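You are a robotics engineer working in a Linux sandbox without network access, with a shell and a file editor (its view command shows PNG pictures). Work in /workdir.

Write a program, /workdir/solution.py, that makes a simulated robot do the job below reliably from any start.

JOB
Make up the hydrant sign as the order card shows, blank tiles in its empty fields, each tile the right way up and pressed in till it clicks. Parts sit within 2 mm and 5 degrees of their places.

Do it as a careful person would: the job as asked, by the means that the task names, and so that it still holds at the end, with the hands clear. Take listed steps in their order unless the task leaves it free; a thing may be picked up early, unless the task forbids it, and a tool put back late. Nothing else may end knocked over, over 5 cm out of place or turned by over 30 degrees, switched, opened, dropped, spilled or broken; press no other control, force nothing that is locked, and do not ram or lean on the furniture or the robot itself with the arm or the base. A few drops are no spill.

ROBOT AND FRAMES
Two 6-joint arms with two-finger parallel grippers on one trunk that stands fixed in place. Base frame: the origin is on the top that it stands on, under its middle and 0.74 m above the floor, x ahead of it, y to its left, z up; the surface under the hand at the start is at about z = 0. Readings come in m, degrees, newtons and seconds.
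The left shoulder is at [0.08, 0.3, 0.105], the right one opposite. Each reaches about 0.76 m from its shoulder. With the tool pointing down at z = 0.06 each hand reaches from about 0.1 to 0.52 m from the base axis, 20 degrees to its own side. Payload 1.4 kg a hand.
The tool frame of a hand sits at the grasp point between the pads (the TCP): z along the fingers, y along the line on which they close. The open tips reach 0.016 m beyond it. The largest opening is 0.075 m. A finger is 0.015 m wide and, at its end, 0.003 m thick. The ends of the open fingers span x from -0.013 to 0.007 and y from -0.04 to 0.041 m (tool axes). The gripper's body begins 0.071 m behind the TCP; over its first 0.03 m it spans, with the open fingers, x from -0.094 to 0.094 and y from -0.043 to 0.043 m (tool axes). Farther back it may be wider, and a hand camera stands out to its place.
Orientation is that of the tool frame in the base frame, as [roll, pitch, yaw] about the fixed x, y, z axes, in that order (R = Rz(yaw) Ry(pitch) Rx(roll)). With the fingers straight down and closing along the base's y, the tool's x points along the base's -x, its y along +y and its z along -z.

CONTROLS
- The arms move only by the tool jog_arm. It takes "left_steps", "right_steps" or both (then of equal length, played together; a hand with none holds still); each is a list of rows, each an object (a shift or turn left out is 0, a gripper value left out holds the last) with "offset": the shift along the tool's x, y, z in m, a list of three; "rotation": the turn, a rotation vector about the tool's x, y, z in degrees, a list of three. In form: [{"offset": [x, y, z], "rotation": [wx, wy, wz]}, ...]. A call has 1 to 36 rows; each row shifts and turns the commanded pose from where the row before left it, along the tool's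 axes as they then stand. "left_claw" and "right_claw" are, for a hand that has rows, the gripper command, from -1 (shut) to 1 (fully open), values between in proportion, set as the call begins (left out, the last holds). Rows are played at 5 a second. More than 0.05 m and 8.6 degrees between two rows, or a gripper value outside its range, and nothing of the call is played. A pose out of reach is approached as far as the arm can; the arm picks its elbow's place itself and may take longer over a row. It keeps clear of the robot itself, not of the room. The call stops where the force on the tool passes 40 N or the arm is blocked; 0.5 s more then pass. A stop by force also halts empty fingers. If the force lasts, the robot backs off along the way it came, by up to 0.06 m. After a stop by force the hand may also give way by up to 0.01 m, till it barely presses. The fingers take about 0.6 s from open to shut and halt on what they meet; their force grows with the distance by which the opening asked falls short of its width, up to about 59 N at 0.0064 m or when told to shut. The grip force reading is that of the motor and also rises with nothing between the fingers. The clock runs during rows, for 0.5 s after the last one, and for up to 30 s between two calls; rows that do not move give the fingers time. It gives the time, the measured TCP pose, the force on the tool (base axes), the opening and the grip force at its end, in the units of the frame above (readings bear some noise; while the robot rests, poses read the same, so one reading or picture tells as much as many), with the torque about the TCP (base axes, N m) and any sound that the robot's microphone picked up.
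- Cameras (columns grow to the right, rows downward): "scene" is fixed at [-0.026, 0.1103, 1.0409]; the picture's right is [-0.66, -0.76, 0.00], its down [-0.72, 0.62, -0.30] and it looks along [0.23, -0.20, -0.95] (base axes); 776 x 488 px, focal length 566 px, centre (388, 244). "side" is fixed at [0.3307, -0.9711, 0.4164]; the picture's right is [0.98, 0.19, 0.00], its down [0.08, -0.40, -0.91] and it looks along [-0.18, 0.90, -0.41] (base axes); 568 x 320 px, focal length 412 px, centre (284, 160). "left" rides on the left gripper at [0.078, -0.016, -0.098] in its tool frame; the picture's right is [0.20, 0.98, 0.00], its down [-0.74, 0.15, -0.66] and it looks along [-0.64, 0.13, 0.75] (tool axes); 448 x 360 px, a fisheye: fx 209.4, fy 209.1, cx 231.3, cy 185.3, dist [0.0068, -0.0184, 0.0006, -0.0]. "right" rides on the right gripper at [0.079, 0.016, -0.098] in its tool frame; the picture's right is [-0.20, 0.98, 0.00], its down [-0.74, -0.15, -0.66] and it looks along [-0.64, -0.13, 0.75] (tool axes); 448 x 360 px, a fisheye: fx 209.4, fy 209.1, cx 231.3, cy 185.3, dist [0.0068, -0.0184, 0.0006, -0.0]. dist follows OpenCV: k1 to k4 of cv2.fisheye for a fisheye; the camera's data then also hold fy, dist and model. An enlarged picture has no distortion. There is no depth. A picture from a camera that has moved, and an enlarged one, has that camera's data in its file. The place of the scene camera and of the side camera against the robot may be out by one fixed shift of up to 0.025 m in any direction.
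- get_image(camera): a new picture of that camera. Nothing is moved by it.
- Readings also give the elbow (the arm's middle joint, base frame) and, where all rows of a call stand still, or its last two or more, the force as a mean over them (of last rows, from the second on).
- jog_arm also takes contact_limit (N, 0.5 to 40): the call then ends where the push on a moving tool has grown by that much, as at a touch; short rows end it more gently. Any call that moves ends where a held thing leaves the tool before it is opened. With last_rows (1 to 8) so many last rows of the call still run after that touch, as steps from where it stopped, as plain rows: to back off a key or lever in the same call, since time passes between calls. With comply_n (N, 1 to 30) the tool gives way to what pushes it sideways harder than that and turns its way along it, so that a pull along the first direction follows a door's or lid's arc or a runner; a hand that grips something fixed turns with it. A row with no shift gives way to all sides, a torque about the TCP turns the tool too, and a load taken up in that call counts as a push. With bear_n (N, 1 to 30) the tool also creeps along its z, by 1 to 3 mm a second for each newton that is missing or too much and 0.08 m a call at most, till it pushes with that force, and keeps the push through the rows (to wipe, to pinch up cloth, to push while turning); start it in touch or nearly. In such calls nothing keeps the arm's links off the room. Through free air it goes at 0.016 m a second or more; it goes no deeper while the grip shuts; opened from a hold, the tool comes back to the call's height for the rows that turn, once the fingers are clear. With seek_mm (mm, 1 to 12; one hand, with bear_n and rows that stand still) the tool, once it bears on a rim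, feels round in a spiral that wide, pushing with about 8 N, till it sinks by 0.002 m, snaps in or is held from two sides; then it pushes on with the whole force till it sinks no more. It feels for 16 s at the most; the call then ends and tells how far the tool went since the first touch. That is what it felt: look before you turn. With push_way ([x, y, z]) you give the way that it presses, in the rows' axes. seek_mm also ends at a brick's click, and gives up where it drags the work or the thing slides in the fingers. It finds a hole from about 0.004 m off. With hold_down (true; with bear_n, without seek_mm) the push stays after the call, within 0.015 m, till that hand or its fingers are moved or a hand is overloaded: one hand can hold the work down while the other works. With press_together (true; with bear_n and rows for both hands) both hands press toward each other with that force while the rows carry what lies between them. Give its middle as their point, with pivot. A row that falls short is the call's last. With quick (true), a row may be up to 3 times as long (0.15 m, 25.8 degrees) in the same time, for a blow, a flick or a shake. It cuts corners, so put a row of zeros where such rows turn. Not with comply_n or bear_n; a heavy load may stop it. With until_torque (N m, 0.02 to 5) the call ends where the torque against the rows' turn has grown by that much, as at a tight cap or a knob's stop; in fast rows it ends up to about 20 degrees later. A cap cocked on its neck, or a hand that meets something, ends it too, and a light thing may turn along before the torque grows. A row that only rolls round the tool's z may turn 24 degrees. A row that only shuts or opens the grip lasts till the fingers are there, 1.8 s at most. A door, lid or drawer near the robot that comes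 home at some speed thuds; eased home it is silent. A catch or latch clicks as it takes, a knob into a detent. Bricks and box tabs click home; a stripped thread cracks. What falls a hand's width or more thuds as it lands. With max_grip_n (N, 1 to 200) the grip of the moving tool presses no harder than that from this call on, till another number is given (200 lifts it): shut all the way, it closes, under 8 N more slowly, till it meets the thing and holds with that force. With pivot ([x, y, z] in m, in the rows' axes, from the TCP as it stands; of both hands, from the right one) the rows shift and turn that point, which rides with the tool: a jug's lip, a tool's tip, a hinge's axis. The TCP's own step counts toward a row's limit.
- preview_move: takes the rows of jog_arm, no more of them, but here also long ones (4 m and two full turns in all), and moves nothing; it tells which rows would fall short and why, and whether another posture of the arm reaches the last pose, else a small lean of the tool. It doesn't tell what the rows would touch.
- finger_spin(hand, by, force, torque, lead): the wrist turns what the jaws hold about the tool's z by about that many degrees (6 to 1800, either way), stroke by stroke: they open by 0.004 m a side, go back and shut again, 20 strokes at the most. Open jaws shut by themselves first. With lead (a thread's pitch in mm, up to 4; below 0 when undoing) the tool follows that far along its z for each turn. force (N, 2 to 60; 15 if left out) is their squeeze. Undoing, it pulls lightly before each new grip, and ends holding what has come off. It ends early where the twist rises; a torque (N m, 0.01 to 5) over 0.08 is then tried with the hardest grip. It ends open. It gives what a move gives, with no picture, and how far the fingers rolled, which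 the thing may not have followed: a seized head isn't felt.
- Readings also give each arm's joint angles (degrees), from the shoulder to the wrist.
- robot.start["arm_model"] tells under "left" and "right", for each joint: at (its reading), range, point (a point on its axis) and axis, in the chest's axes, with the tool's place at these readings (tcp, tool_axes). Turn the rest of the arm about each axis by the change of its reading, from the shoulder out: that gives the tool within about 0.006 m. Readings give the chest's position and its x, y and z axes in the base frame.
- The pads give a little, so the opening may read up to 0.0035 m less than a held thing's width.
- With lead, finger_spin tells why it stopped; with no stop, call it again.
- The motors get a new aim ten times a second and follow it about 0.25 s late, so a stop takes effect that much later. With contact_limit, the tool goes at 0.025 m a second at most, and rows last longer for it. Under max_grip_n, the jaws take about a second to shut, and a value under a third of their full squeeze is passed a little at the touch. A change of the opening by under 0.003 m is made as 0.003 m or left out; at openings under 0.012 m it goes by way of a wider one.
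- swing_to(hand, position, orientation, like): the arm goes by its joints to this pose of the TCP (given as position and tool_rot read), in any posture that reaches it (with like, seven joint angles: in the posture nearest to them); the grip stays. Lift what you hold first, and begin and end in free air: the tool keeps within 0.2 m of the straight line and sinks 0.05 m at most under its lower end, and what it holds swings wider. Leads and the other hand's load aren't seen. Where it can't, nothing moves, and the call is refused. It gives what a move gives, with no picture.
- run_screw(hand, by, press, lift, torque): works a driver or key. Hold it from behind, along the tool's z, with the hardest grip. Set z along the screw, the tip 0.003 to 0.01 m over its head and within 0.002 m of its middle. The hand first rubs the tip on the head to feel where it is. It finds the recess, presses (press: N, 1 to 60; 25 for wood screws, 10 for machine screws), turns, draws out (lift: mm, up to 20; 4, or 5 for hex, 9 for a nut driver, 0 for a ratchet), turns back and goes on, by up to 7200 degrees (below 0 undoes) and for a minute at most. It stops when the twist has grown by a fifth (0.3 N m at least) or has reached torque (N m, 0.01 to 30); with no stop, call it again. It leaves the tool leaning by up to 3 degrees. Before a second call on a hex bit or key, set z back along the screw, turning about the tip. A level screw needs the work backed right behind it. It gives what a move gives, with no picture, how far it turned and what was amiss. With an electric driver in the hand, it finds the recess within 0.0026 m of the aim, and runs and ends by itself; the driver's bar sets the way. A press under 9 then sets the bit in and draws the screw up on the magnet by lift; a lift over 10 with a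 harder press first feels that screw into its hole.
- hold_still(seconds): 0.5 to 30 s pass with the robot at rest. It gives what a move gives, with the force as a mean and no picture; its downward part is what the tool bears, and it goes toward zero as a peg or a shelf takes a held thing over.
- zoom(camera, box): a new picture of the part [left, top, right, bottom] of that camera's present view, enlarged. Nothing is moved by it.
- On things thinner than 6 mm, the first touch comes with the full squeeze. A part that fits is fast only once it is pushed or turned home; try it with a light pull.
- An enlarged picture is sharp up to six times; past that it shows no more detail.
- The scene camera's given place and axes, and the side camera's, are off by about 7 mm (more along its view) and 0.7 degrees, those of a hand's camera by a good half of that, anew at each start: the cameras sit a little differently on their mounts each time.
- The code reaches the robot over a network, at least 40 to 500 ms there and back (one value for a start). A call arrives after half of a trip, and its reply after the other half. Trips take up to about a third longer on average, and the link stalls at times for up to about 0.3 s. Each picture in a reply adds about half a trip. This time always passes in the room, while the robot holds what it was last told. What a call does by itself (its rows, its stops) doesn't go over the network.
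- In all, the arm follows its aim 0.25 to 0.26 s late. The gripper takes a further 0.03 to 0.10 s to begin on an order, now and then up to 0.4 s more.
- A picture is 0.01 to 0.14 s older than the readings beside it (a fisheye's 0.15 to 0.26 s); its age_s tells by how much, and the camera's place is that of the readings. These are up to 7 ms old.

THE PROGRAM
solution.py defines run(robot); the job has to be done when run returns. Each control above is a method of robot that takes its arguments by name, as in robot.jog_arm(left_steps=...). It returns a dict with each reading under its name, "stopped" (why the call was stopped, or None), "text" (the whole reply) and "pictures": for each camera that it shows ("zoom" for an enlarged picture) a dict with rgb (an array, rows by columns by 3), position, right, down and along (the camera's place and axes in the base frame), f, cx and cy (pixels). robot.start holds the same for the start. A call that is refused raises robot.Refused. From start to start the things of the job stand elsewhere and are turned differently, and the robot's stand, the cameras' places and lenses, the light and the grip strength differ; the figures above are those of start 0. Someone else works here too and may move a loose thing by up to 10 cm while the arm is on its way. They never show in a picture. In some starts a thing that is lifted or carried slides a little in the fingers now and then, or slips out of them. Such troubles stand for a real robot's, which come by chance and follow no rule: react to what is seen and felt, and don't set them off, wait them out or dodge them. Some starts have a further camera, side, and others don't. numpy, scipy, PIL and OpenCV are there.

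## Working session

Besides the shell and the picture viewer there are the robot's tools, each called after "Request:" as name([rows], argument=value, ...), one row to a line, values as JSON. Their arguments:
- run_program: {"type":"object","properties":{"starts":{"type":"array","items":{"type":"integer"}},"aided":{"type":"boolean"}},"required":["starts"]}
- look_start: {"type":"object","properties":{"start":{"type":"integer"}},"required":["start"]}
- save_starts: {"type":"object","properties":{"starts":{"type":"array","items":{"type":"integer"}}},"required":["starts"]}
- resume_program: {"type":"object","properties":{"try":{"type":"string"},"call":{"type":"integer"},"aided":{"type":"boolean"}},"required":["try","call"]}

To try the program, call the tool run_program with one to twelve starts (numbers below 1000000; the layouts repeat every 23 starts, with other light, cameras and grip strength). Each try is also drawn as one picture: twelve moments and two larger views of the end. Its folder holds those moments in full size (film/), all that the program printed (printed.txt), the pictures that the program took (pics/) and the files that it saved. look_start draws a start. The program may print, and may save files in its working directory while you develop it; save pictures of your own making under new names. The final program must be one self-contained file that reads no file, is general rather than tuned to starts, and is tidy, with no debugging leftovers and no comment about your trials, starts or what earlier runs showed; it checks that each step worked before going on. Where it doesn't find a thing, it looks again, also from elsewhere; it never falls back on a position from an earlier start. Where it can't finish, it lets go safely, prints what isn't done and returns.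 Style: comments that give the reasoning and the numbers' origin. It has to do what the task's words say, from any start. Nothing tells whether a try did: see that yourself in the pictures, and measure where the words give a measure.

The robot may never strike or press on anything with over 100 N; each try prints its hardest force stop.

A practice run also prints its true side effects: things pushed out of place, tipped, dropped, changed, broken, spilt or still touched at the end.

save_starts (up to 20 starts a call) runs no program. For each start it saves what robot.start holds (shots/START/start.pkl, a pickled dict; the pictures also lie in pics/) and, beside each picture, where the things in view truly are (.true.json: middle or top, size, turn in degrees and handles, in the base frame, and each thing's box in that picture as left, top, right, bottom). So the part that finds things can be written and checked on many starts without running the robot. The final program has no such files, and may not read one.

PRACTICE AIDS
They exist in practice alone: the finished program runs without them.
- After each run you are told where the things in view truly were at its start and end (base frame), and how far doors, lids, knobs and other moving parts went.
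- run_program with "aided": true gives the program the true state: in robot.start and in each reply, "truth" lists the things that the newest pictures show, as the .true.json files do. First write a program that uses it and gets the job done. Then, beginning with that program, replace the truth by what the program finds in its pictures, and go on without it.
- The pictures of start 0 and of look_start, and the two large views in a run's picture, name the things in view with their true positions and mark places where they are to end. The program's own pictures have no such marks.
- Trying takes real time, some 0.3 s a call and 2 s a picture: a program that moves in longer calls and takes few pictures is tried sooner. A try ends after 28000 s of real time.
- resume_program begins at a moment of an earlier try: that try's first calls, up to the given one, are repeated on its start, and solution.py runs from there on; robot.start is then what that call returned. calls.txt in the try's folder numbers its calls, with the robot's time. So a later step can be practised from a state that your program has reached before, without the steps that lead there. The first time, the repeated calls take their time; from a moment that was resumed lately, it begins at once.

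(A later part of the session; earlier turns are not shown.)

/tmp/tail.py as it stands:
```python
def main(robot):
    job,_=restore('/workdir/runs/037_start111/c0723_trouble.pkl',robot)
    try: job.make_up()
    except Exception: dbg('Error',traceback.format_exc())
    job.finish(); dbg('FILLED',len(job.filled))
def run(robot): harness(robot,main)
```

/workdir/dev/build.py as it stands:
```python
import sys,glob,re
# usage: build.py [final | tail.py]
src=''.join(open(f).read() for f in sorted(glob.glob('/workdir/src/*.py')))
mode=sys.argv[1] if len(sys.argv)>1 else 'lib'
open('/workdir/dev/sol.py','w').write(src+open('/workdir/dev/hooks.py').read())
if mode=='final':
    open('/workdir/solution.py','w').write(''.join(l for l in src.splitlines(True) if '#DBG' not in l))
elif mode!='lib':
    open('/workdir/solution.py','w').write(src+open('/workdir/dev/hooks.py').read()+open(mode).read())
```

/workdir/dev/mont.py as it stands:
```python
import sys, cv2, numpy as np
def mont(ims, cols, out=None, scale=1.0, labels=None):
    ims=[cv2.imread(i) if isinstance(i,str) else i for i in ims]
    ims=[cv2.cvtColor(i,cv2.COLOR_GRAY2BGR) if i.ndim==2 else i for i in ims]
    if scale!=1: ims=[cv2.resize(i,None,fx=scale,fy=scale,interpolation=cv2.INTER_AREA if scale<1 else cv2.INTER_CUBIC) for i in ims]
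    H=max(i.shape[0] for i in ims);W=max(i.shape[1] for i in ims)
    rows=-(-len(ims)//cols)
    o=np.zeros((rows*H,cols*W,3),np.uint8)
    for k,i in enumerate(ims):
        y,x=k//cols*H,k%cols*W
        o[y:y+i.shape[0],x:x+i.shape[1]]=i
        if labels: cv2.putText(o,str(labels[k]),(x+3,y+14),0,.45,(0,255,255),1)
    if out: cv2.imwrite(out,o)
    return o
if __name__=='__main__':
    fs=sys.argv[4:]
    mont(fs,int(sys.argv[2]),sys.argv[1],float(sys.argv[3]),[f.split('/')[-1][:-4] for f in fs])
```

```bash
cd /workdir && cat src/30_arm.py
```

```text
# ---------------------------------------------------------------------------
# The arms
# ---------------------------------------------------------------------------
class Trouble(Exception):
    """A step did not work out."""


def finger_points(opening, side):
    """The outer shape of a finger as (x, thickness, height over its tip), from pictures of its side."""
    shape = np.array([(7, 3, 0), (0, 3, 0), (-8, 3, 0), (7, 0, 0), (-8, 0, 0), (-12, 4, 4), (-17, 6, 10), (7, 11, 25),
                      (-28, 10, 22), (-52, 20, 40), (-94, 28, 50), (7, 30, 60), (-45, 30, 60), (-94, 30, 90)], float)
    return np.c_[shape[:, 0], side * (opening / 2 + shape[:, 1]), TIPS - shape[:, 2]]


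def find_tip_corners(picture, brightest, mount, shade):
    """The pixels of the open fingers' front corners, and whether nothing dark adjoins them in `brightest`.

    Each is the point of a dark patch that lies farthest out, taken in a fivefold enlargement. `shade` says where
    between dark (0) and light (1) the patch ends. A finger's end is a wedge, which fills its convex hull but for
    the grain of its outline, a twentieth.
    """
    view, corners, bare, half = inverse(mount), [], True, 32
    for corner in TIP_CORNERS:
        here, beside, beyond = picture.pixels(view, corner + np.array([(0, 0, 0), (0, 1, 0), (0, 0, 1)]))
        out = (beside - here)[::-1] * (-1, 1) / norm(beside - here)
        out *= np.sign(out @ (beyond - here))
        patch = cv2.getRectSubPix(brightest, (2 * half + 1,) * 2, tuple(here))
        patch = cv2.resize(patch, None, fx=5, fy=5, interpolation=cv2.INTER_CUBIC)
        dark = patch < np.interp(shade, (0, 1), np.percentile(patch, (3, 70)))
        _, labels, stats, _ = cv2.connectedComponentsWithStats(dark.astype(np.uint8))
        finger = np.argwhere(labels == 1 + stats[1:, cv2.CC_STAT_AREA].argmax())[:, ::-1]
        finger = (finger - 2) / 5 - half
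        reach = finger @ out
        end = finger[reach > reach.max() - 1.5].mean(0)
        corners.append(here + end + out * (reach.max() - end @ out))
        wedge = finger[np.linalg.norm(finger - end, axis=1) < 18].astype(np.float32)
        bare &= len(wedge) / 25 > 0.95 * cv2.contourArea(cv2.convexHull(wedge))
    return np.array(corners), bare


def row_between(start, end):
    """The row of jog_arm from one tool pose to another."""
    step = untwist(inverse(start) @ end)
    return {"offset": (step[:3] / 1000).tolist(), "rotation": step[3:].tolist()}


class Arm:
    """One arm. Poses are those of the true tool in the sign's frame, angles are the motors' readings."""

    TURNING = [0, 1, 3, 4, 5, 6]  # the third of the seven joints in the readings is fixed
    TABLE_BOX = [90, 5, 370, 230]  # of the hand's camera: as much as can be enlarged without great distortion
    CARD_BOX = [90, 10, 370, 190]  # what the fingers point at from afar
    WIDE_BOX = [130, 30, 330, 200]  # the fingertips and all below the camera
    TILE_BOX = [140, 60, 320, 240]  # from travelling height, a tile below the hand and ASTRAY round it
    SIGN_BOX = [100, 25, 360, 255]  # enough of the sign's print to fix its distance, over any field
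    NEAR_BOX = [160, 105, 300, 245]  # what is between the fingers, and 40 mm round it

    def __init__(self, robot, name):
        self.robot, self.name, self.reply = robot, name, robot.start
        model = robot.start["arm_model"][name]
        chest = pose(np.array(robot.start["chest axes"]).T, 1000 * np.array(robot.start["chest position"]))
        self.at, self.limits = (np.array(model[key])[self.TURNING] for key in ("at", "range"))
        self.points = carry(chest, 1000 * np.array(model["point"])[self.TURNING])
        axes = np.array(model["axis"])[self.TURNING] @ chest[:3, :3].T
        self.axes = axes / np.linalg.norm(axes, axis=1, keepdims=True)
        self.home = chest @ pose(Rotation.from_matrix(np.array(model["tool_axes"]).T).as_matrix(),
                                 1000 * np.array(model["tcp"]))
        self.lens = Picture(robot.start["pictures"][name])
        self.given_mount = self.mount = inverse(self.read_pose()) @ self.lens.camera
        self.offsets = np.zeros(6)  # true angles less readings
        self.sign = np.eye(4)  # the sign in the base frame, as this arm finds it
        self.sightings = []  # readings, each with the view of the sign that the camera then had
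        self.tips = None  # a picture of the hand's camera, and the pixels of TIP_CORNERS in it
        self.aim = self.angles()  # what the motors were last told
        self.lags = 0.6 * np.array([-STICTION, STICTION])  # how far each joint trails, going down and going up
        self.heard = ""  # the sounds in the replies to this arm's moves

    # -- kinematics --
    def chain(self, angles):
        """The tool in the base frame, and each joint's axis and a point on it."""
        T, axes, points = np.eye(4), [], []
        for axis, point, change in zip(self.axes, self.points, angles - self.at):
            axes.append(T[:3, :3] @ axis)
            points.append(carry(T, point))
            turn = turn_by(axis * change)
            T = T @ pose(turn, point - turn @ point)
        return T @ self.home, np.array(axes), np.array(points)

    def converge(self, goal, angles):
        """The angles near the given ones that put the model's tool on a pose in the base frame."""
        lever = 200.0  # weighs turns against shifts
        for _ in range(25):
            T, axes, points = self.chain(angles)
            miss = np.r_[goal[:3, 3] - T[:3, 3], lever * np.radians(turn_of(goal @ inverse(T)))]
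            if norm(miss) < 0.01:
                return angles
            rates = np.c_[np.cross(axes, T[:3, 3] - points), lever * axes]
            step = np.degrees(np.linalg.solve(rates @ rates.T + 10 * np.eye(6), rates @ miss))
            angles = angles + step * min(1, 25 / np.abs(step).max())  # longer steps overshoot
        return None

    def solve(self, tool, margin=2.0):
        """The readings for a tool pose, or None if a joint would be within `margin` of its end."""
        goal = self.sign @ tool
        wrist = carry(goal, (-44, 0, 0)) - self.points[0]  # the roll axis runs 44 mm beside the fingers
        angles = np.array([self.axes[0, 2] * heading(wrist), 10, 100, 70, 90, 0])  # elbow up and hand down
        T, axes, _ = self.chain(angles)
        angles[5] = turn_of(goal @ inverse(T)) @ axes[5]
        angles = self.converge(goal, angles)
        if angles is None:
            return None
        angles = (angles - self.offsets + 180) % 360 - 180
        inside = (angles >= self.limits[:, 0] + margin) & (angles <= self.limits[:, 1] - margin)
        return angles if inside.all() and angles[2] > 20 else None  # a stretched elbow cannot steer

    def reach(self, tool):
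        """The readings for a tool pose. Far out the wrist does not bend enough, so the fingers may point outward."""
        axis = np.cross(self.outward(tool, 1)[:3, 3] - tool[:3, 3], (0, 0, 1))
        for lean in range(13):
            angles = self.solve(pose(turn_by(lean * axis) @ tool[:3, :3], tool[:3, 3]), margin=0.5)
            if angles is not None:
                return angles
        raise Trouble(f"a move leaves the reach of the {self.name} arm")

    def tool(self, angles=None):
        """The tool's pose at some readings, or else at the present ones."""
        return inverse(self.sign) @ self.chain((self.angles() if angles is None else angles) + self.offsets)[0]

    def foot(self):
        """Where the arm stands."""
        return carry(inverse(self.sign), self.points[0])

    def outward(self, tool, by):
        """A tool pose moved away from the arm's foot."""
        way = (tool[:3, 3] - self.foot()) * (1, 1, 0)
        return pose(place=by * way / norm(way)) @ tool

    def radius(self, tool):
        return norm((tool[:3, 3] - self.foot())[:2])

    def lifted(self, tool, by=None):
        """A tool pose so much higher, or else high enough to travel.

        Beside the arm's foot it also lies farther out, or the rising hand would meet the shoulder. That
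        begins only at a tile's height: a finger that passes a tile aslant rolls it over.
        """
        by = max(TRAVEL + TIPS - tool[2, 3], 0) if by is None else by
        return self.outward(shift(z=by) @ tool, 0.6 * max(by - THICK, 0) if self.radius(tool) < CRAMPED else 0)

    def leaning(self, angles, force, point):
        """How far beyond `angles` the soft joints must aim to push with a force (N) at a point."""
        _, axes, points = self.chain(angles + self.offsets)
        torques = np.cross(axes, carry(self.sign, point) - points) @ (self.sign[:3, :3] @ force) / 1000
        return np.degrees(torques / STIFFNESS)

    # -- readings --
    def read_pose(self):
        turn = Rotation.from_euler("xyz", self.reply[self.name + "_tool_rot"], degrees=True).as_matrix()
        return pose(turn, 1000 * np.array(self.reply[self.name + "_position"]))

    def angles(self, read=None):
        """The joint readings, refined by the pose's reading, which has more digits."""
        coarse = np.array(self.reply[self.name + "_joint angles"])[self.TURNING]
        fine = self.converge(self.read_pose() if read is None else read, coarse)
        return coarse if fine is None else fine

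    def opening(self):
        return 1000 * self.reply[self.name + "_width"]

    def force(self):
        reading = self.reply.get(self.name + "_mean force", self.reply[self.name + "_wrist_force"])
        return np.array(reading) @ self.sign[:3, :3]

    # -- moves --
    def swing(self, angles):
        """A move by the joints. Unlike rows it names its end outright, so it also clears their drift."""
        T = self.chain(angles)[0]
        try:
            self.reply = self.robot.swing_to(
                hand=self.name, position=(T[:3, 3] / 1000).tolist(), like=np.insert(angles, 2, 0).tolist(),
                orientation=Rotation.from_matrix(T[:3, :3]).as_euler("xyz", degrees=True).tolist())
        except self.robot.Refused as refusal:
            raise Trouble(f"the {self.name} arm cannot swing there: {refusal}") from refusal
        self.aim = np.array(angles, float)

    def rows(self, path):
        """The rows along a list of angles, split to stay under the 50 mm and 8.6 degrees that a row may have."""
        rows, before = [], self.aim
        for angles in path:
            step = untwist(inverse(self.chain(before)[0]) @ self.chain(angles)[0])
            count = int(max(norm(step[:3]) / 40, norm(step[3:]) / 8)) + 1
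            poses = [self.chain(part)[0] for part in np.linspace(before, angles, count + 1)]
            rows += [row_between(start, end) for start, end in zip(poses, poses[1:])]
            before = angles
        return rows

    def play(self, path, opening=None):
        """Aim at each of the angles in turn, a fifth of a second each. Returns whether the arm got to the end."""
        rows = self.rows(path)
        claw = {} if opening is None else {self.name + "_claw": float(np.clip(2 * opening / OPENING - 1, -1, 1))}
        for first in range(0, len(rows), 36):
            self.reply = self.robot.jog_arm(**{self.name + "_steps": rows[first:first + 36]}, **claw)
            self.heard += str(self.reply.get("heard") or "")
            if self.reply["stopped"] or "out of reach" in self.reply["text"]:
                dbg('SHORT', self.reply["text"][:400])  #DBG
                self.aim = self.angles()
                with suppress(Trouble):  # close to its body the robot refuses every swing
                    self.swing(self.aim)
                return False
        self.aim = np.array(path[-1], float)
        return True

    def allows(self, way, descent):
        """Whether the robot would play a way and a descent to the end; it alone knows where the arm meets its body."""
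        poses = [self.chain(angles)[0] for angles in [self.aim] + way[::-(len(way) // 30 + 1)][::-1] + descent]
        rows = [row_between(start, end) for start, end in zip(poses, poses[1:])]
        return "fall short" not in self.robot.preview_move(**{self.name + "_steps": rows})["text"]

    def wait(self, rows, opening=None):
        self.play([self.aim] * rows, opening)

    def creep(self, goal, opening=None):
        """Go to a posture close by, each joint aiming beyond it by as much as its friction holds it back.

        That changes with the load, so every joint that has clearly moved corrects its own estimate.
        """
        now = self.angles()
        move, joints = goal - now, np.arange(6)
        way = (move > 0).astype(int)
        lag = self.lags[way, joints] * (np.abs(move) > 0.08)
        count = int(np.clip(np.abs(move)[:3].max() / 0.4, 2, 12))
        if not self.play(list(np.linspace(now, goal, count + 1)[1:] + lag) + [goal + lag] * 2, opening):
            raise Trouble(f"the {self.name} arm was stopped short of its aim")
        trailing = np.clip(self.aim - self.angles(), -1.5 * STICTION, 1.5 * STICTION)
        self.lags[way, joints] += 0.4 * (trailing - lag) * (np.abs(move) > 0.5)
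        dbg('creep', now, 'move', goal - now, 'used', lag, 'lag', self.aim - self.angles(), 'miss', untwist(inverse(self.tool(goal)) @ self.tool()))  #DBG

    def straight(self, start, end, step):
        """The angles along a straight line between two tool poses, `step` mm apart."""
        count = int(norm(end[:3, 3] - start[:3, 3]) / step) + 1
        turn, path = turn_of(end @ inverse(start)), []
        for share in np.arange(1, count + 1) / count:
            place = start[:3, 3] + share * (end[:3, 3] - start[:3, 3])
            path.append(self.reach(pose(turn_by(share * turn) @ start[:3, :3], place)))
        return path

    # -- the hand's camera --
    def look(self, box):
        """An enlarged picture, the readings it was taken at, and the view of the sign that these predict."""
        picture = Picture(self.robot.zoom(camera=self.name, box=box)["pictures"]["zoom"])
        angles = self.angles(picture.camera @ inverse(self.given_mount))
        return picture, angles, inverse(self.tool(angles) @ self.mount)

    def fingers(self):
        """The fingers' ends, their roots and the racks between them, as bodies in the camera's picture."""
        bodies = [np.array(list(product((-94, 4), (-45, 45), (-60, -75))))]
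        for side, part in product((-1, 1), (slice(0, 9), slice(7, 14))):
            outer = finger_points(self.opening(), side)[part]
            bodies.append(np.r_[outer, outer * (1, 0, 1) + (0, side * self.opening() / 2, 0)])
        return [(inverse(self.mount), corners) for corners in bodies]

    def calibrate(self):
        """Fit the joints' offsets, the camera's mount and the sign's place to all that was seen of them.

        The first joint gets no offset: it would only turn the sign's place about the arm's foot. Each miss
        counts in units of its scatter: 0.6 mm and 0.15 degrees for a view, 0.15 pixels for a fingertip.
        """
        def unpack(values):
            return np.r_[0, values[:5]], self.given_mount @ twist(values[5:11]), level(*values[11:])

        def misses(values):
            offsets, mount, sign = unpack(values)
            # The usual sizes of the errors, from the robot's description, keep unseen ones near zero.
            terms = [values[:11] / (1, 1, 4, 1.5, 1, 4, 4, 4, 0.4, 0.4, 0.4), [(values[13] - SIGN_HEIGHT) / 5]]
            for angles, view in self.sightings:
                by_joints, by_sight = self.chain(angles + offsets)[0], sign @ inverse(mount @ view)
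                terms.append(untwist(inverse(by_sight) @ by_joints) / (0.6, 0.6, 0.6, 0.15, 0.15, 0.15))
            if self.tips is not None:
                picture, pixels = self.tips
                terms.append((picture.pixels(inverse(mount), TIP_CORNERS) - pixels).ravel() / 0.15)
            return np.concatenate(terms)

        def slopes(values):
            here = misses(values)
            return np.array([misses(values + 0.01 * unit) - here for unit in np.eye(len(values))]).T / 0.01

        mounting = untwist(inverse(self.given_mount) @ self.mount)
        start = np.r_[self.offsets[1:], mounting, self.sign[:3, 3], yaw_of(self.sign)]
        fit = least_squares(misses, start, jac=slopes, x_scale=1.0, max_nfev=12)
        self.offsets, self.mount, self.sign = unpack(fit.x)
        dbg(self.name, 'cal', fit.x, 'rms', np.sqrt(np.mean(fit.fun ** 2)))  #DBG
```

```bash
cd /workdir && cat src/50_handle.py; ls runs/038_start111 | head -50; ls runs/037_start111 | tail -30
```

```text
    # -- taking a tile --
    def behold(self, arm, tile, grip):
        """Bring the hand over a tile and renew what is known of it. Returns its place as this arm finds it."""
        self.travel(arm, arm.reach(arm.lifted(tile.place @ grip.tool)), grip.opening)
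        arm.wait(1)
        picture, _, world = arm.look(arm.TILE_BOX)
        hidden = picture.cover(arm.fingers() + self.standing(world, SIGN), 4)
        found, _ = find_tiles(picture, world, tile.place[:2, 3], (160, 160), hidden, True)
        overlay('tiles', picture, *[(world @ t.place, tile_edges(t.size)) for t in found])  #DBG
        seen, tile.visited = min(found, key=tile.distance, default=None), True
        if seen is None or tile.distance(seen) > ASTRAY:
            tile.doubts += 1
            raise Trouble("a tile is not where it was seen")
        if abs(yaw_of(inverse(tile.place) @ seen.place)) > 90:
            seen.turn()
        dbg('seen', seen.agreement, untwist(inverse(tile.place) @ seen.place), seen.size, 'rise', ink_rise(picture, world @ seen.place, seen.size))  #DBG
        covered = picture.flatten(world @ seen.place, np.subtract(seen.size, 3), INK_SCALE, hidden)[0] > 0
        tile.ink = np.where(covered, tile.ink if seen.size == tile.size else 0, seen.ink)  # a fingertip is no print
        # Up to 10 mm are this arm's own error, which the tile's neighbours share.
        if seen.size != tile.size or tile.distance(seen) > 10 or abs(yaw_of(inverse(tile.place) @ seen.place)) > 5:
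            tile.size, tile.place, tile.rise = seen.size, lying(seen.size, seen.place), 0.0
        elif grip.plain and not covered.any():  # the camera is then as far from the tile's top as from its foot
            tile.rise += ink_rise(picture, world @ seen.place, tile.size)
        return seen.place

    def settle(self, arm, tile, place, grip):
        """Lower the open fingers beside a tile on the table. Returns its pose in the tool's frame.

        Within 2.5 mm and 2 degrees, the pads hold it by most of their width and it can still be set level.
        """
        bias = 0.0
        for _ in range(10):
            # Small moves stick and jump, so each try is a whole descent.
            arm.play([arm.reach(arm.lifted(place @ grip.tool, POISED))] * 2)
            arm.creep(arm.reach(shift(z=bias) @ place @ grip.tool))
            picture, _, world = arm.look(arm.NEAR_BOX)
            view, agreement = fit_tile(picture, world @ place, tile.size, ON_TABLE, picture.cover(arm.fingers(), 4))
            overlay('near', picture, (view, tile_edges(tile.size)))  #DBG
            dbg('nearmoved', untwist(inverse(world @ place) @ view))  #DBG
            if agreement < 0.7 or norm(view[:3, 3] - (world @ place)[:3, 3]) > 10:
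                raise Trouble("a tile has gone from under the hand")
            place, held = inverse(world) @ view, arm.mount @ view
            off = untwist(inverse(grip.tool @ held))
            dbg('near', bias, agreement, 'place', untwist(place), 'off', off)  #DBG
            if np.abs(off[:2]).max() < 2.5 and abs(off[2]) < grip.leeway and np.abs(off[3:5]).max() < 2:
                tile.rise += ink_rise(picture, view, tile.size) if grip.plain else 0.0
                return held
            bias = np.clip(bias - 0.3 * off[2], -2, 2)
        raise Trouble("the fingers do not settle beside a tile")

    def take(self, arm, tile, held, grip):
        """Grip the tile between the fingers and lift it."""
        arm.wait(4, 0)
        self.loose = [other for other in self.loose if other is not tile]
        # The fingers square the tile up between them; along them it stays as it lay.
        off = twist(untwist(held @ grip.tool) * (1, 0, 1, 0, 1, 0))
        self.carried = tile, off @ inverse(grip.squaring @ grip.tool), grip
        self.last, tile.doubts = tile, 0
        path = arm.straight(arm.tool(), arm.lifted(arm.tool()), 8)
        arm.play(path + path[-1:])
        self.check_hold(arm)

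    def check_grip(self, arm, picture, over_table=False):
        """See how the tile sits in the hand. Returns its pose in the tool's frame.

        It can only slide along the pads and swing between them, so the fit leaves little else free. More than
        4 mm out, a quarter of a pad's width is off it; then it is laid down and gripped anew.
        """
        tile, held, grip = self.carried
        edges = tile_edges(tile.size, over_table)
        doubt = np.array([0.5, 0.2, 0.5, 0.3, 1, 0.3] if over_table else [0.2, 0.1, 0.2, 0.2, 0.5, 0.2])
        hidden, fits = picture.cover(arm.fingers(), 7 if over_table else 4), []
        for slid in (0, -1.5, 1.5, -3, 3):
            fits.append(fit_edges(picture, inverse(arm.mount) @ held @ shift(slid), edges,
                                  (8, 5, 3, 2) if over_table else (5, 3, 2), doubt, hidden))
            if fits[-1][1] > (0.6 if over_table else 0.35):  # over the sign it is white on white
                break
        view, agreement = max(fits, key=lambda fit: fit[1])
        moved = untwist(inverse(held) @ arm.mount @ view)
        dbg('held', agreement, arm.opening(), untwist(POINT_DOWN @ arm.mount @ view), 'moved', moved)  #DBG
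        overlay('held', picture, (view, edges))  #DBG
        if over_table or norm(moved[:3]) > 0.7 or norm(moved[3:]) > 2:  # less is the scatter of a fit on white
            self.carried = tile, arm.mount @ view, grip
        off = untwist(inverse(grip.tool @ self.carried[1]))
        if agreement < 0.35 or abs(off[0]) > 4 or not -2.5 < off[2] < 2 or norm(off[3:]) > 6:
            raise Trouble("a tile has shifted in the fingers")
        return self.carried[1]

    def holding(self, arm):
        """Whether the opening is that of the carried tile; the pads give, by 3.5 mm at most."""
        return self.carried is not None and self.carried[2].width - 3.5 < arm.opening() < self.carried[2].widest + 1.5

    def check_hold(self, arm):
        if not self.holding(arm):
            raise Trouble("a tile has slipped from the fingers")

    def let_go(self, arm):
        """Open the fingers a little, with no strain left in the arm to drag the tile, and rise."""
        arm.play([arm.angles()] * 2)
        arm.wait(2, arm.opening() + 9)
        self.carried = None
        arm.creep(arm.reach(arm.lifted(arm.tool(), 12)))

    def put(self, arm, place):
        """Lay the carried tile down at a place about below it, with 4 N: more than the joints' friction holds back."""
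        tile, held, _ = self.carried
        tool = place @ inverse(held)
        self.check_hold(arm)
        low = arm.reach(shift(z=-2) @ tool)
        arm.play(arm.straight(arm.tool(), tool, 4) + [low + arm.leaning(low, np.array([0, 0, -4.0]), place[:3, 3])] * 3)
        lies = arm.tool() @ held
        dbg('put', untwist(inverse(place) @ lies), arm.force())  #DBG
        tile.place = lying(tile.size, lies)
        self.let_go(arm)
        self.loose.append(tile)

    def bring(self, arm, place):
        """Carry the tile over a place."""
        self.travel(arm, arm.reach(arm.lifted(place @ inverse(self.carried[1]))))

    def rake(self, tile, height):
        """Push a tile toward free ground with the fingertips so high over the table. Returns whether a hand could.

        The stroke ends 35 mm beyond the tile's middle, and a tile's length more must be clear ahead.
        """
        middle = tile.place[:3, 3] * (1, 1, 0) + (0, 0, TABLE)
        free = self.free_places(tile, middle)[0] - middle[:2]
        ways = sorted((turn_by((0, 0, yaw))[:, 0] for yaw in range(0, 360, 20)), key=lambda way: -way[:2] @ free)
        # Rolled aside and leaning, the hand gets to within 60 mm of its arm's axis; upright and unrolled, to 150.
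        hands = (0, 0), (-60, 0), (60, 0), (-60, 15), (60, 15), (-75, 30), (45, 30), (0, -35)
        for way, (roll, lean), arm in product(ways, hands, self.nearest_arms(tile)):
            rake = Rake(height, middle - arm.foot(), roll, lean)
            behind = np.abs(way @ tile.place[:3, :2]) @ tile.size[:2] / 2 + 14  # half a finger, and 6 mm for errors
            start, end, ahead = (pose(place=middle + far * way) for far in (-behind, 35, 65))
            clear = all(self.can_grip(arm, tile, place, rake, 2) for place in (start, end, ahead))
            if clear and self.rehearse(arm, start, rake):
                dbg('RAKE', arm.name, tile.size, middle, way, height, roll, lean)  #DBG
                start, end = start @ rake.tool, end @ rake.tool
                self.failed.append((arm, start))  # another time, another stroke
                self.strokes += 1
                self.loose = [other for other in self.loose if other is not tile]
                self.travel(arm, arm.reach(arm.lifted(start)), 0)
                arm.play([arm.reach(arm.lifted(start, POISED))] * 2)
                arm.creep(arm.reach(start))
                arm.play(arm.straight(start, end, 3))
                dbg('raked', untwist(inverse(end) @ arm.tool()), arm.force())  #DBG
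                arm.play([arm.reach(arm.outward(shift(z=6) @ arm.tool(), 3))] * 2)
                return True
        return False

    # -- setting a tile in its field --
    def locate(self, arm):
        """The tool's true pose over the sign, what turns true poses into the arm's own, and the picture."""
        picture, angles, world = arm.look(arm.SIGN_BOX)
        bodies = [(inverse(arm.mount) @ self.carried[1], box_corners(self.carried[0].size))] if self.carried else []
        edges, fits = sign_edges(self.filled), []
        for x, y in product((0, -3, 3), repeat=2):  # under load the hand is up to 4 mm from where the motors tell
            view = world @ shift(x, y)
            tiles = [(view @ seat(field), box_corners((*np.add(FIELDS[field][2], 2), PROUD + 1), 1))
                     for field in self.filled]
            hidden = picture.cover(arm.fingers() + bodies + tiles, 4)
            # The motors tell the tilt well. Left free at first, it would let far rims latch on to their neighbours.
            for reaches, tilt in (((9, 5), 0.02), ((3, 2, 2), 0.5)):
                view, agreement = fit_edges(picture, view, edges, reaches, np.repeat((10, tilt), 3), hidden)
            fits.append((view, agreement))
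            if agreement > 0.95:
                break
        view, agreement = max(fits, key=lambda fit: fit[1])
        overlay('locate', picture, (view, sign_edges(self.filled)))  #DBG
        tool = inverse(arm.mount @ view)
        dbg('locate', agreement, len(fits), untwist(inverse(tool) @ arm.tool(angles)), 'F', arm.force())  #DBG
        if agreement <= 0.8:
            raise Trouble("the hand's camera does not make out the sign")
        return tool, arm.tool(angles) @ inverse(tool), picture

    def insert(self, arm, field, turn):
        """Dip the carried tile's corner into its recess, slide it into the recess's corner, and level it.

        The soft arm cannot be placed to the recess's play, but the walls can place the tile. The pushes are of
        4 to 7 N: over the joints' friction, and far under what would shift the tile in the fingers.
        Returns what turns true poses into the arm's own at this field.
        """
        upright = level(0, 0, 0, turn)
        held, drift = self.check_grip(arm, arm.look(arm.NEAR_BOX)[0], True) @ upright, np.eye(4)
        ways = self.corners_for(arm, field, (self.carried[2].yaw + turn) % 360)

        def aim(place, push=(0, 0), down=0.0):
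            angles = arm.reach(drift @ place @ inverse(held))
            return angles + arm.leaning(angles, np.r_[way * push, -down], carry(drift @ place, (0, 0, -THICK)))

        self.bring(arm, tipped(field, ways[0], BACK, 0) @ upright)
        for way, down in zip(cycle(ways), (5, 5, 7, 7)):
            for _ in range(4):  # hover 7 mm up, till the corner is within 2 mm of its aim
                self.check_hold(arm)
                arm.creep(aim(tipped(field, way, BACK, -7)))
                tool, drift, picture = self.locate(arm)
                held = self.check_grip(arm, picture) @ upright
                off = untwist(inverse(tipped(field, way, BACK, -7)) @ tool @ held)
                dbg('hover', off)  #DBG
                if np.abs(off[:2]).max() < 2:
                    break
            # Down, across to one wall, along it to the other and back to the first, then level.
            path = [aim(tipped(field, way, BACK, min(depth, 2)), down=min(down, (depth + 7) / 2))
                    for depth in range(-5, 10, 2)]
            path += [aim(tipped(field, way, (BACK, 0), 2), (0, push), down) for push in (2, 4, 6, 6)]
            path += [aim(tipped(field, way, 0, 2), push, down)
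                     for push in ((2, 5), (4, 3), (6, 1), (6, 1), (4, 4), (1, 6), (1, 6))]
            path += [aim(tipped(field, way, 0, 2 + share, 1 - share), (2, 2), down + 2 * share)
                     for share in (0.25, 0.5, 0.75, 1, 1)]
            # A tile that is in its recess stays there when it is pushed back.
            path += [aim(tipped(field, way, 0, 3, 0), -push, down) for push in (1, 3, 4, 4)]
            arm.play(path)
            off = untwist(inverse(seat(field)) @ self.locate(arm)[0] @ held)
            dbg('flat', field, off)  #DBG
            # In the recess it stands 1.1 mm over its seat, on the rim 4 mm and pushed well aside.
            if np.abs(off[:2]).max() < 2.2 and off[2] < 2.8 and self.holding(arm):
                self.let_go(arm)
                return drift
            arm.play([arm.angles()] + [arm.reach(arm.lifted(arm.tool(), 12))] * 2)
        raise Trouble("a tile does not go into its recess")

    def press(self, arm, field, drift):
        """Press a tile home with the tips of the shut fingers, harder by steps till it snaps.

        Push fits take 5 to 45 N, and the joints' friction up to 10 N more.
        """
        x, y, _ = FIELDS[field]
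        yaw = 180 * round(yaw_of(arm.tool()) / 180)

        def aim(tips, down=0.0):
            tool = drift @ pointing_down(x, y, tips, yaw)
            angles = arm.reach(tool)
            return angles + arm.leaning(angles, np.array([0, 0, -down]), carry(tool, (0, 0, TIPS)))

        self.filled.add(field)
        descent = (10, 0), (10, 0), (10, 0), (7, 0), (4, 1), (2, 3), (1, 4), (1, 4)  # the fingers shut in three rows
        arm.play([aim(PROUD + height, down) for height, down in descent], 0)
        tips = carry(self.locate(arm)[0], (0, 0, TIPS)) - (x, y, PROUD)
        dbg('touch', tips)  #DBG
        if tips[2] > 3:  # as above: 1.1 mm in the recess, 4 on its rim
            self.filled.remove(field)
            raise Trouble("a tile lies on the rim of its recess")
        for down in (12, 20, 26, 32, 38, 44, 50, 56):
            if "snap" in arm.heard or not arm.play([aim(PROUD, down - 3)] + [aim(PROUD, down)] * 2):
                break
            dbg('press', down, arm.force())  #DBG
        arm.play([aim(PROUD, down / 2), aim(PROUD), aim(PROUD + 10), aim(TRAVEL), aim(TRAVEL)])
        if "snap" not in arm.heard:
            self.filled.remove(field)
            self.last.face_down = True  # its back has no catch
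            raise Trouble("a tile does not snap in")
c0723_trouble.pkl
c0742_trouble.pkl
c0761_trouble.pkl
c0780_trouble.pkl
c0782_trouble.pkl
c0801_trouble.pkl
c0803_trouble.pkl
c0822_trouble.pkl
c0844_trouble.pkl
c0863_trouble.pkl
c0885_trouble.pkl
c0907_trouble.pkl
c0929_trouble.pkl
c0948_trouble.pkl
c0950_trouble.pkl
c0969_trouble.pkl
c0988_trouble.pkl
c1010_trouble.pkl
c1032_trouble.pkl
c1054_trouble.pkl
c1073_trouble.pkl
calls.txt
film
film.png
log.pkl
o0727_survey.jpg
o0728_survey.jpg
o0729_survey.jpg
o0730_survey.jpg
o0731_survey.jpg
o0732_survey.jpg
o0733_survey.jpg
o0734_survey.jpg
o0735_glance.jpg
o0735_stray.jpg
o0746_survey.jpg
o0747_survey.jpg
o0748_survey.jpg
o0749_survey.jpg
o0750_survey.jpg
o0751_survey.jpg
o0752_survey.jpg
o0753_survey.jpg
o0754_glance.jpg
o0754_stray.jpg
o0765_survey.jpg
o0766_survey.jpg
o0767_survey.jpg
o0768_survey.jpg
o0769_survey.jpg
r1213_survey.pkl
r1214_survey.pkl
r1215_glance.pkl
r1215_stray.pkl
r1220_search.pkl
r1224_search.pkl
r1228_search.pkl
r1232_search.pkl
r1236_search.pkl
r1240_search.pkl
r1244_search.pkl
r1248_search.pkl
r1252_search.pkl
r1256_search.pkl
r1264_search.pkl
r1268_search.pkl
r1272_search.pkl
r1276_search.pkl
r1280_search.pkl
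r1284_search.pkl
r1288_search.pkl
r1292_search.pkl
r1296_search.pkl
r1300_search.pkl
r1305_tiles.pkl
r1314_tiles.pkl
r1323_tiles.pkl
solution.py
tips_left.pkl
tips_right.pkl
```

```bash
cd /workdir && cat dev/hooks.py | head -80; ls runs/037_start111 | grep -E "glance|stray" | head -40; cat dev/res.sh; cat dev/xres.py
```

```text
import pickle, json, time as _time, traceback, builtins
np.set_printoptions(suppress=True,precision=2,linewidth=220)
_out=None; _rob=None
def dbg(*a):
    a=[round(float(x),2) if isinstance(x,(float,np.floating)) else x for x in a]
    if _out: builtins.print(f'[{_rob.n} {_rob.t:.0f}s]',*a,file=_out,flush=True)
    else: builtins.print(*a)
def keep(name,obj):
    if _out: pickle.dump(obj,open(f'{name}.pkl','wb'))
def overlay(name,picture,*things):
    im=picture.rgb[...,::-1].copy(); im=cv2.resize(im,None,fx=1,fy=1)
    for (view,edges),col in zip(things,[(0,255,0),(255,0,255),(0,255,255),(255,255,0)]*9):
        e=edges(inverse(view)[:3,3]) if callable(edges) else edges
        for u in picture.pixels(view,e[:,:3]): cv2.circle(im,tuple(np.round(u*8).astype(int).clip(-9999,9999).tolist()),4,col,-1,shift=3)
    if _out:
        cv2.imwrite(f'o{_rob.n:04d}_{name}.jpg',im)
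        d=dict(picture.__dict__); d['rgb']=cv2.imencode('.jpg',d['rgb'],[1,97])[1]; d.pop('grey')
        pickle.dump((d,[t[0] for t in things]),open(f'r{_rob.n:04d}_{name}.pkl','wb'))
    return im
def rawpic(f):
    d,views=pickle.load(open(f,'rb')); d['rgb']=cv2.imdecode(d['rgb'],1); d['grey']=d['rgb'][...,1].astype(np.float32); return _obj(Picture,d),views
def loadpic(p):
    c=json.load(open(p+'.json')); c['rgb']=cv2.imread(p+'.png')[:,:,::-1].copy(); return Picture(c)
class Spy:
    def __init__(s,robot): s.robot=robot; s.start=robot.start; s.Refused=robot.Refused; s.n=0; s.t=0; s.t0=_time.time(); s.log=[]
    def __getattr__(s,name):
        def call(**kw):
            if _time.time()-s.t0>4500: raise KeyboardInterrupt('watchdog')
            r=getattr(s.robot,name)(**kw); s.n+=1; s.t=r.get('time_s',s.t)
            s.log.append((s.n,name,{k:v for k,v in kw.items() if not k.endswith('steps')},{k:v for k,v in r.items() if k not in('pictures','text')}))
            extra={k:v for k,v in r.items() if not k.startswith(('left','right','chest')) and k not in('text','time_s','pictures','truth','taken') and v}
            if extra: dbg('   *',name,extra)
            return r
        return call
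def harness(robot,main):
    global _out,_rob
    _out=open('out.txt','w'); _rob=Spy(robot); t=_time.time()
    try: main(_rob)
    except BaseException: traceback.print_exc(file=_out); traceback.print_exc(limit=-2)
    dbg('real',_time.time()-t,'cpu',_time.process_time()); pickle.dump(_rob.log,open('log.pkl','wb'))
def checkpoint(job,name,**more):
    if not _out: return
    def strip(a): 
        d=dict(a.__dict__); d.pop('robot'); d['reply']={k:v for k,v in a.reply.items() if k!='pictures'}
        d['lens']=a.lens.__dict__; d['tips']=None if a.tips is None else (a.tips[0].__dict__,a.tips[1]); return d
    d={k:v for k,v in job.__dict__.items() if k not in('robot','arms','working','scene','loose','carried','failed','before','last','patches')}; d['failed']=[]; d['last']=None if job.last is None else job.last.__dict__; d['before']=None if job.before is None else job.before.__dict__; d['carried']=None if job.carried is None else (job.carried[0].__dict__,job.carried[1],job.carried[2].__dict__)
    pickle.dump(dict(job=d,arms=[strip(a) for a in job.arms],working=None if job.working is None else job.arms.index(job.working),
        scene=job.scene.__dict__,loose=[t.__dict__ for t in job.loose],more=more,n=_rob.n),open(f'c{_rob.n:04d}_{name}.pkl','wb'))
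    dbg('checkpoint',name)
def _obj(c,d):
    o=c.__new__(c); o.__dict__.update(d); return o
def restore(path,robot=None):
    d=pickle.load(open(path,'rb')); job=_obj(Job,d['job']); job.robot=robot; job.arms=[]
    for a in d['arms']:
        a=_obj(Arm,a); a.robot=robot; a.lens=_obj(Picture,a.lens)
        if a.tips is not None: a.tips=(_obj(Picture,a.tips[0]),a.tips[1])
        job.arms.append(a)
    job.working=None if d['working'] is None else job.arms[d['working']]
    job.scene=_obj(Picture,d['scene']); job.loose=[_obj(Tile,t) for t in d['loose']]
    if job.__dict__.get('before'): job.before=_obj(Picture,job.before)
    job.last=_obj(Tile,job.last) if job.__dict__.get('last') else None
    for k,v in dict(patches=[],lost=[],swung=None,strokes=0).items(): job.__dict__.setdefault(k,v)
    for k,v in dict(doubts=0,visited=False,refusals=0,face_down=False).items(): setattr(Tile,k,v)
    if job.__dict__.get('carried'): job.carried=(_obj(Tile,job.carried[0]),job.carried[1],_obj(Grip,job.carried[2]))
    if robot is not None: robot.n=d['n']
    return job,d['more']
o0118_glance.jpg
o0149_glance.jpg
o0180_glance.jpg
o0219_glance.jpg
o0251_glance.jpg
o0313_glance.jpg
o0347_glance.jpg
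o0403_glance.jpg
o0436_glance.jpg
o0472_glance.jpg
o0548_glance.jpg
o0578_glance.jpg
o0610_glance.jpg
o0641_glance.jpg
o0735_glance.jpg
o0735_stray.jpg
o0855_glance.jpg
o0855_stray.jpg
o0975_glance.jpg
o0975_stray.jpg
o1095_glance.jpg
o1095_stray.jpg
o1215_glance.jpg
o1215_stray.jpg
r0118_glance.pkl
r0149_glance.pkl
r0180_glance.pkl
r0219_glance.pkl
r0251_glance.pkl
r0313_glance.pkl
r0347_glance.pkl
r0403_glance.pkl
r0436_glance.pkl
r0472_glance.pkl
r0548_glance.pkl
r0578_glance.pkl
r0610_glance.pkl
r0641_glance.pkl
r0735_glance.pkl
r0735_stray.pkl
#!/bin/bash
sed "s#CKPT#/workdir/$1#" ${2:-dev/xres.py} > /tmp/tail.py && python3 dev/build.py /tmp/tail.py && python3 -m pyflakes solution.py 2>/dev/null | head
def main(robot):
    job,_=restore('CKPT',robot)
    try: job.make_up()
    except Exception: dbg('Error',traceback.format_exc())
    job.finish(); dbg('FILLED',len(job.filled))
def run(robot): harness(robot,main)
```

```bash
cd /workdir && python3 dev/mont.py view/m.jpg 2 0.8 runs/037_start111/o0641_glance.jpg runs/037_start111/o0735_stray.jpg runs/038_start111/o0735_glance.jpg runs/038_start111/o0735_stray.jpg; grep -E "STRAY|strays" runs/037_start111/out.txt | head -4;  grep -E "STRAY|strays" runs/038_start111/out.txt | head -4
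```

```text
[735 1037s] strays 0.76 0.75
[735 1037s] STRAY 0.76 [ -56.32 -110.9    -7.3     0.      0.     94.41] {11}
[855 1210s] strays 0.74 0.75
[855 1210s] STRAY 0.74 [ -56.96 -116.57   -7.3     0.      0.     71.02] {11}
[735 1037s] strays 0.82 0.75
[735 1037s] STRAY 0.82 [68.35 -5.72  7.62 -4.87 -0.06  1.37] set()
[754 1072s] strays 0.83 0.75
[754 1072s] STRAY 0.83 [68.35 -5.83  7.62 -4.87 -0.06  1.43] set()
```

View /workdir/view/m.jpg

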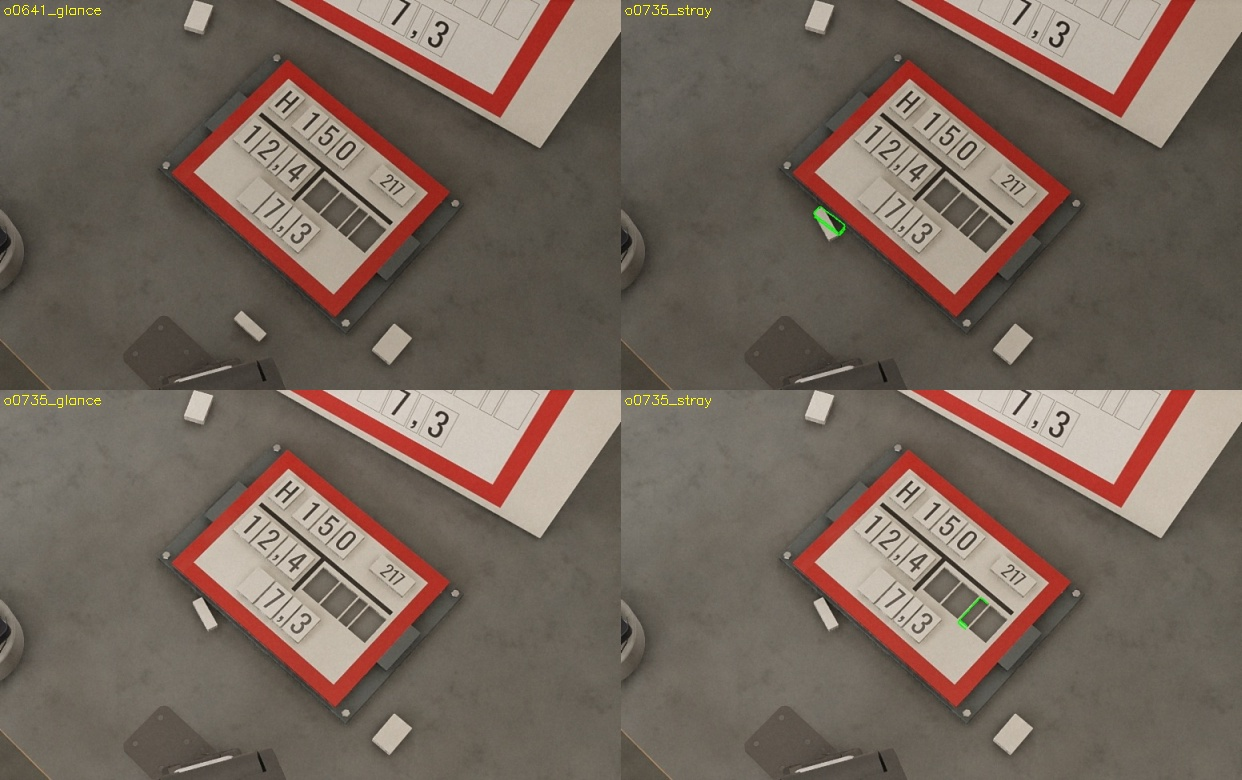

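```bash
cd /workdir && grep -vE "creep|final|survey" runs/038_start111/out.txt | sed -n 1,30p | cut -c1-260; echo ....;  grep -vE "creep|final|survey" runs/038_start111/out.txt | tail -32 | cut -c1-300
```

```text
[723 0s] TROUBLE <run_path>.Trouble: no tile for an open field is in reach
[723 0s] checkpoint trouble
[735 1037s] strays 0.82 0.75
[735 1037s] STRAY 0.82 [68.35 -5.72  7.62 -4.87 -0.06  1.37] set()
[737 1046s] FETCH right 1 0 [0. 0. 0.]
[740 1058s] down [ 0.17  0.39 -0.57  0.21  0.06  0.18]
[742 1062s] TROUBLE <run_path>.Trouble: a tile has slipped from the fingers
[742 1062s] checkpoint trouble
[754 1072s] strays 0.83 0.75
[754 1072s] STRAY 0.83 [68.35 -5.83  7.62 -4.87 -0.06  1.43] set()
[756 1081s] FETCH right 1 180 [  0.   0. 180.]
[759 1089s] down [ 0.1   0.49 -0.58  0.17 -0.15  0.03]
[761 1092s] TROUBLE <run_path>.Trouble: a tile has slipped from the fingers
[761 1092s] checkpoint trouble
[773 1098s] strays 0.81 0.74
[773 1098s] STRAY 0.81 [68.35 -5.71  7.62 -4.87 -0.06  1.44] set()
[775 1108s] FETCH right -1 270 [ -0.  -0. -90.]
[778 1116s] down [ 0.29  0.23  0.36  0.02 -0.04  0.1 ]
[780 1119s] TROUBLE <run_path>.Trouble: a tile has slipped from the fingers
[780 1119s] checkpoint trouble
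[781 1120s]    * jog_arm {'stopped': 'stopped in row 4 (right hand): the held thing left the tool; the commanded pose is now the measured one', 'stopped in row 4 (right hand)': 'the held thing left the tool; the commanded pose is now the measured one'}
[781 1120s] SHORT time_s: 1120.3
left_position: [-0.0772, 0.5379, 0.1196]
left_tool_rot: [180.0, 0.1, -60.0]
left_wrist_force: [-0.2, -0.6, 0.2]
left_torque: [-0.03, 0.0, -0.03]
left_width: 0.033
left_grip_force: 0.1
left_joint angles: [-120.0, 10.1, 0.0, 94.9, 75.0, 90.0, 0.0]
left_elbow: [0.027, 0.3572, 0.365]
....
    ~~~~~~~~~~~~^^
  File "solution.py", line 1988, in recover
    look()
    ~~~~^^
  File "solution.py", line 1970, in clear_holder
    self.fetch(stray)
    ~~~~~~~~~~^^^^^^^
  File "solution.py", line 1951, in fetch
    self.take(arm, stray, inverse(grip.tool), grip)
    ~~~~~~~~~^^^^^^^^^^^^^^^^^^^^^^^^^^^^^^^^^^^^^^
  File "solution.py", line 1481, in take
    self.check_hold(arm)
    ~~~~~~~~~~~~~~~^^^^^
  File "solution.py", line 1515, in check_hold
    raise Trouble("a tile has slipped from the fingers")
<run_path>.Trouble: a tile has slipped from the fingers

[1074 1515s]    * jog_arm {'stopped': 'stopped in row 6 (right hand): the held thing left the tool; the commanded pose is now the measured one', 'stopped in row 6 (right hand)': 'the held thing left the tool; the commanded pose is now the measured one'}
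[1074 1515s] SHORT time_s: 1514.8
left_position: [-0.0772, 0.5379, 0.1196]
left_tool_rot: [180.0, 0.0, -60.0]
left_wrist_force: [-0.3, 0.3, 0.0]
left_torque: [-0.01, -0.06, 0.03]
left_width: 0.033
left_grip_force: 0.0
left_joint angles: [-120.0, 10.1, 0.0, 94.9, 75.0, 90.0, 0.0]
left_elbow: [0.027, 0.3572, 0.365]
right_position: [0.3022, -0.3813, 0.0867]
right_tool_rot: [177.2, -15.3, 151.3]
right_wrist_force: [1.0,
[1076 1516s] FILLED 13
[1076 1516s] real 428.44 cpu 119.18
```

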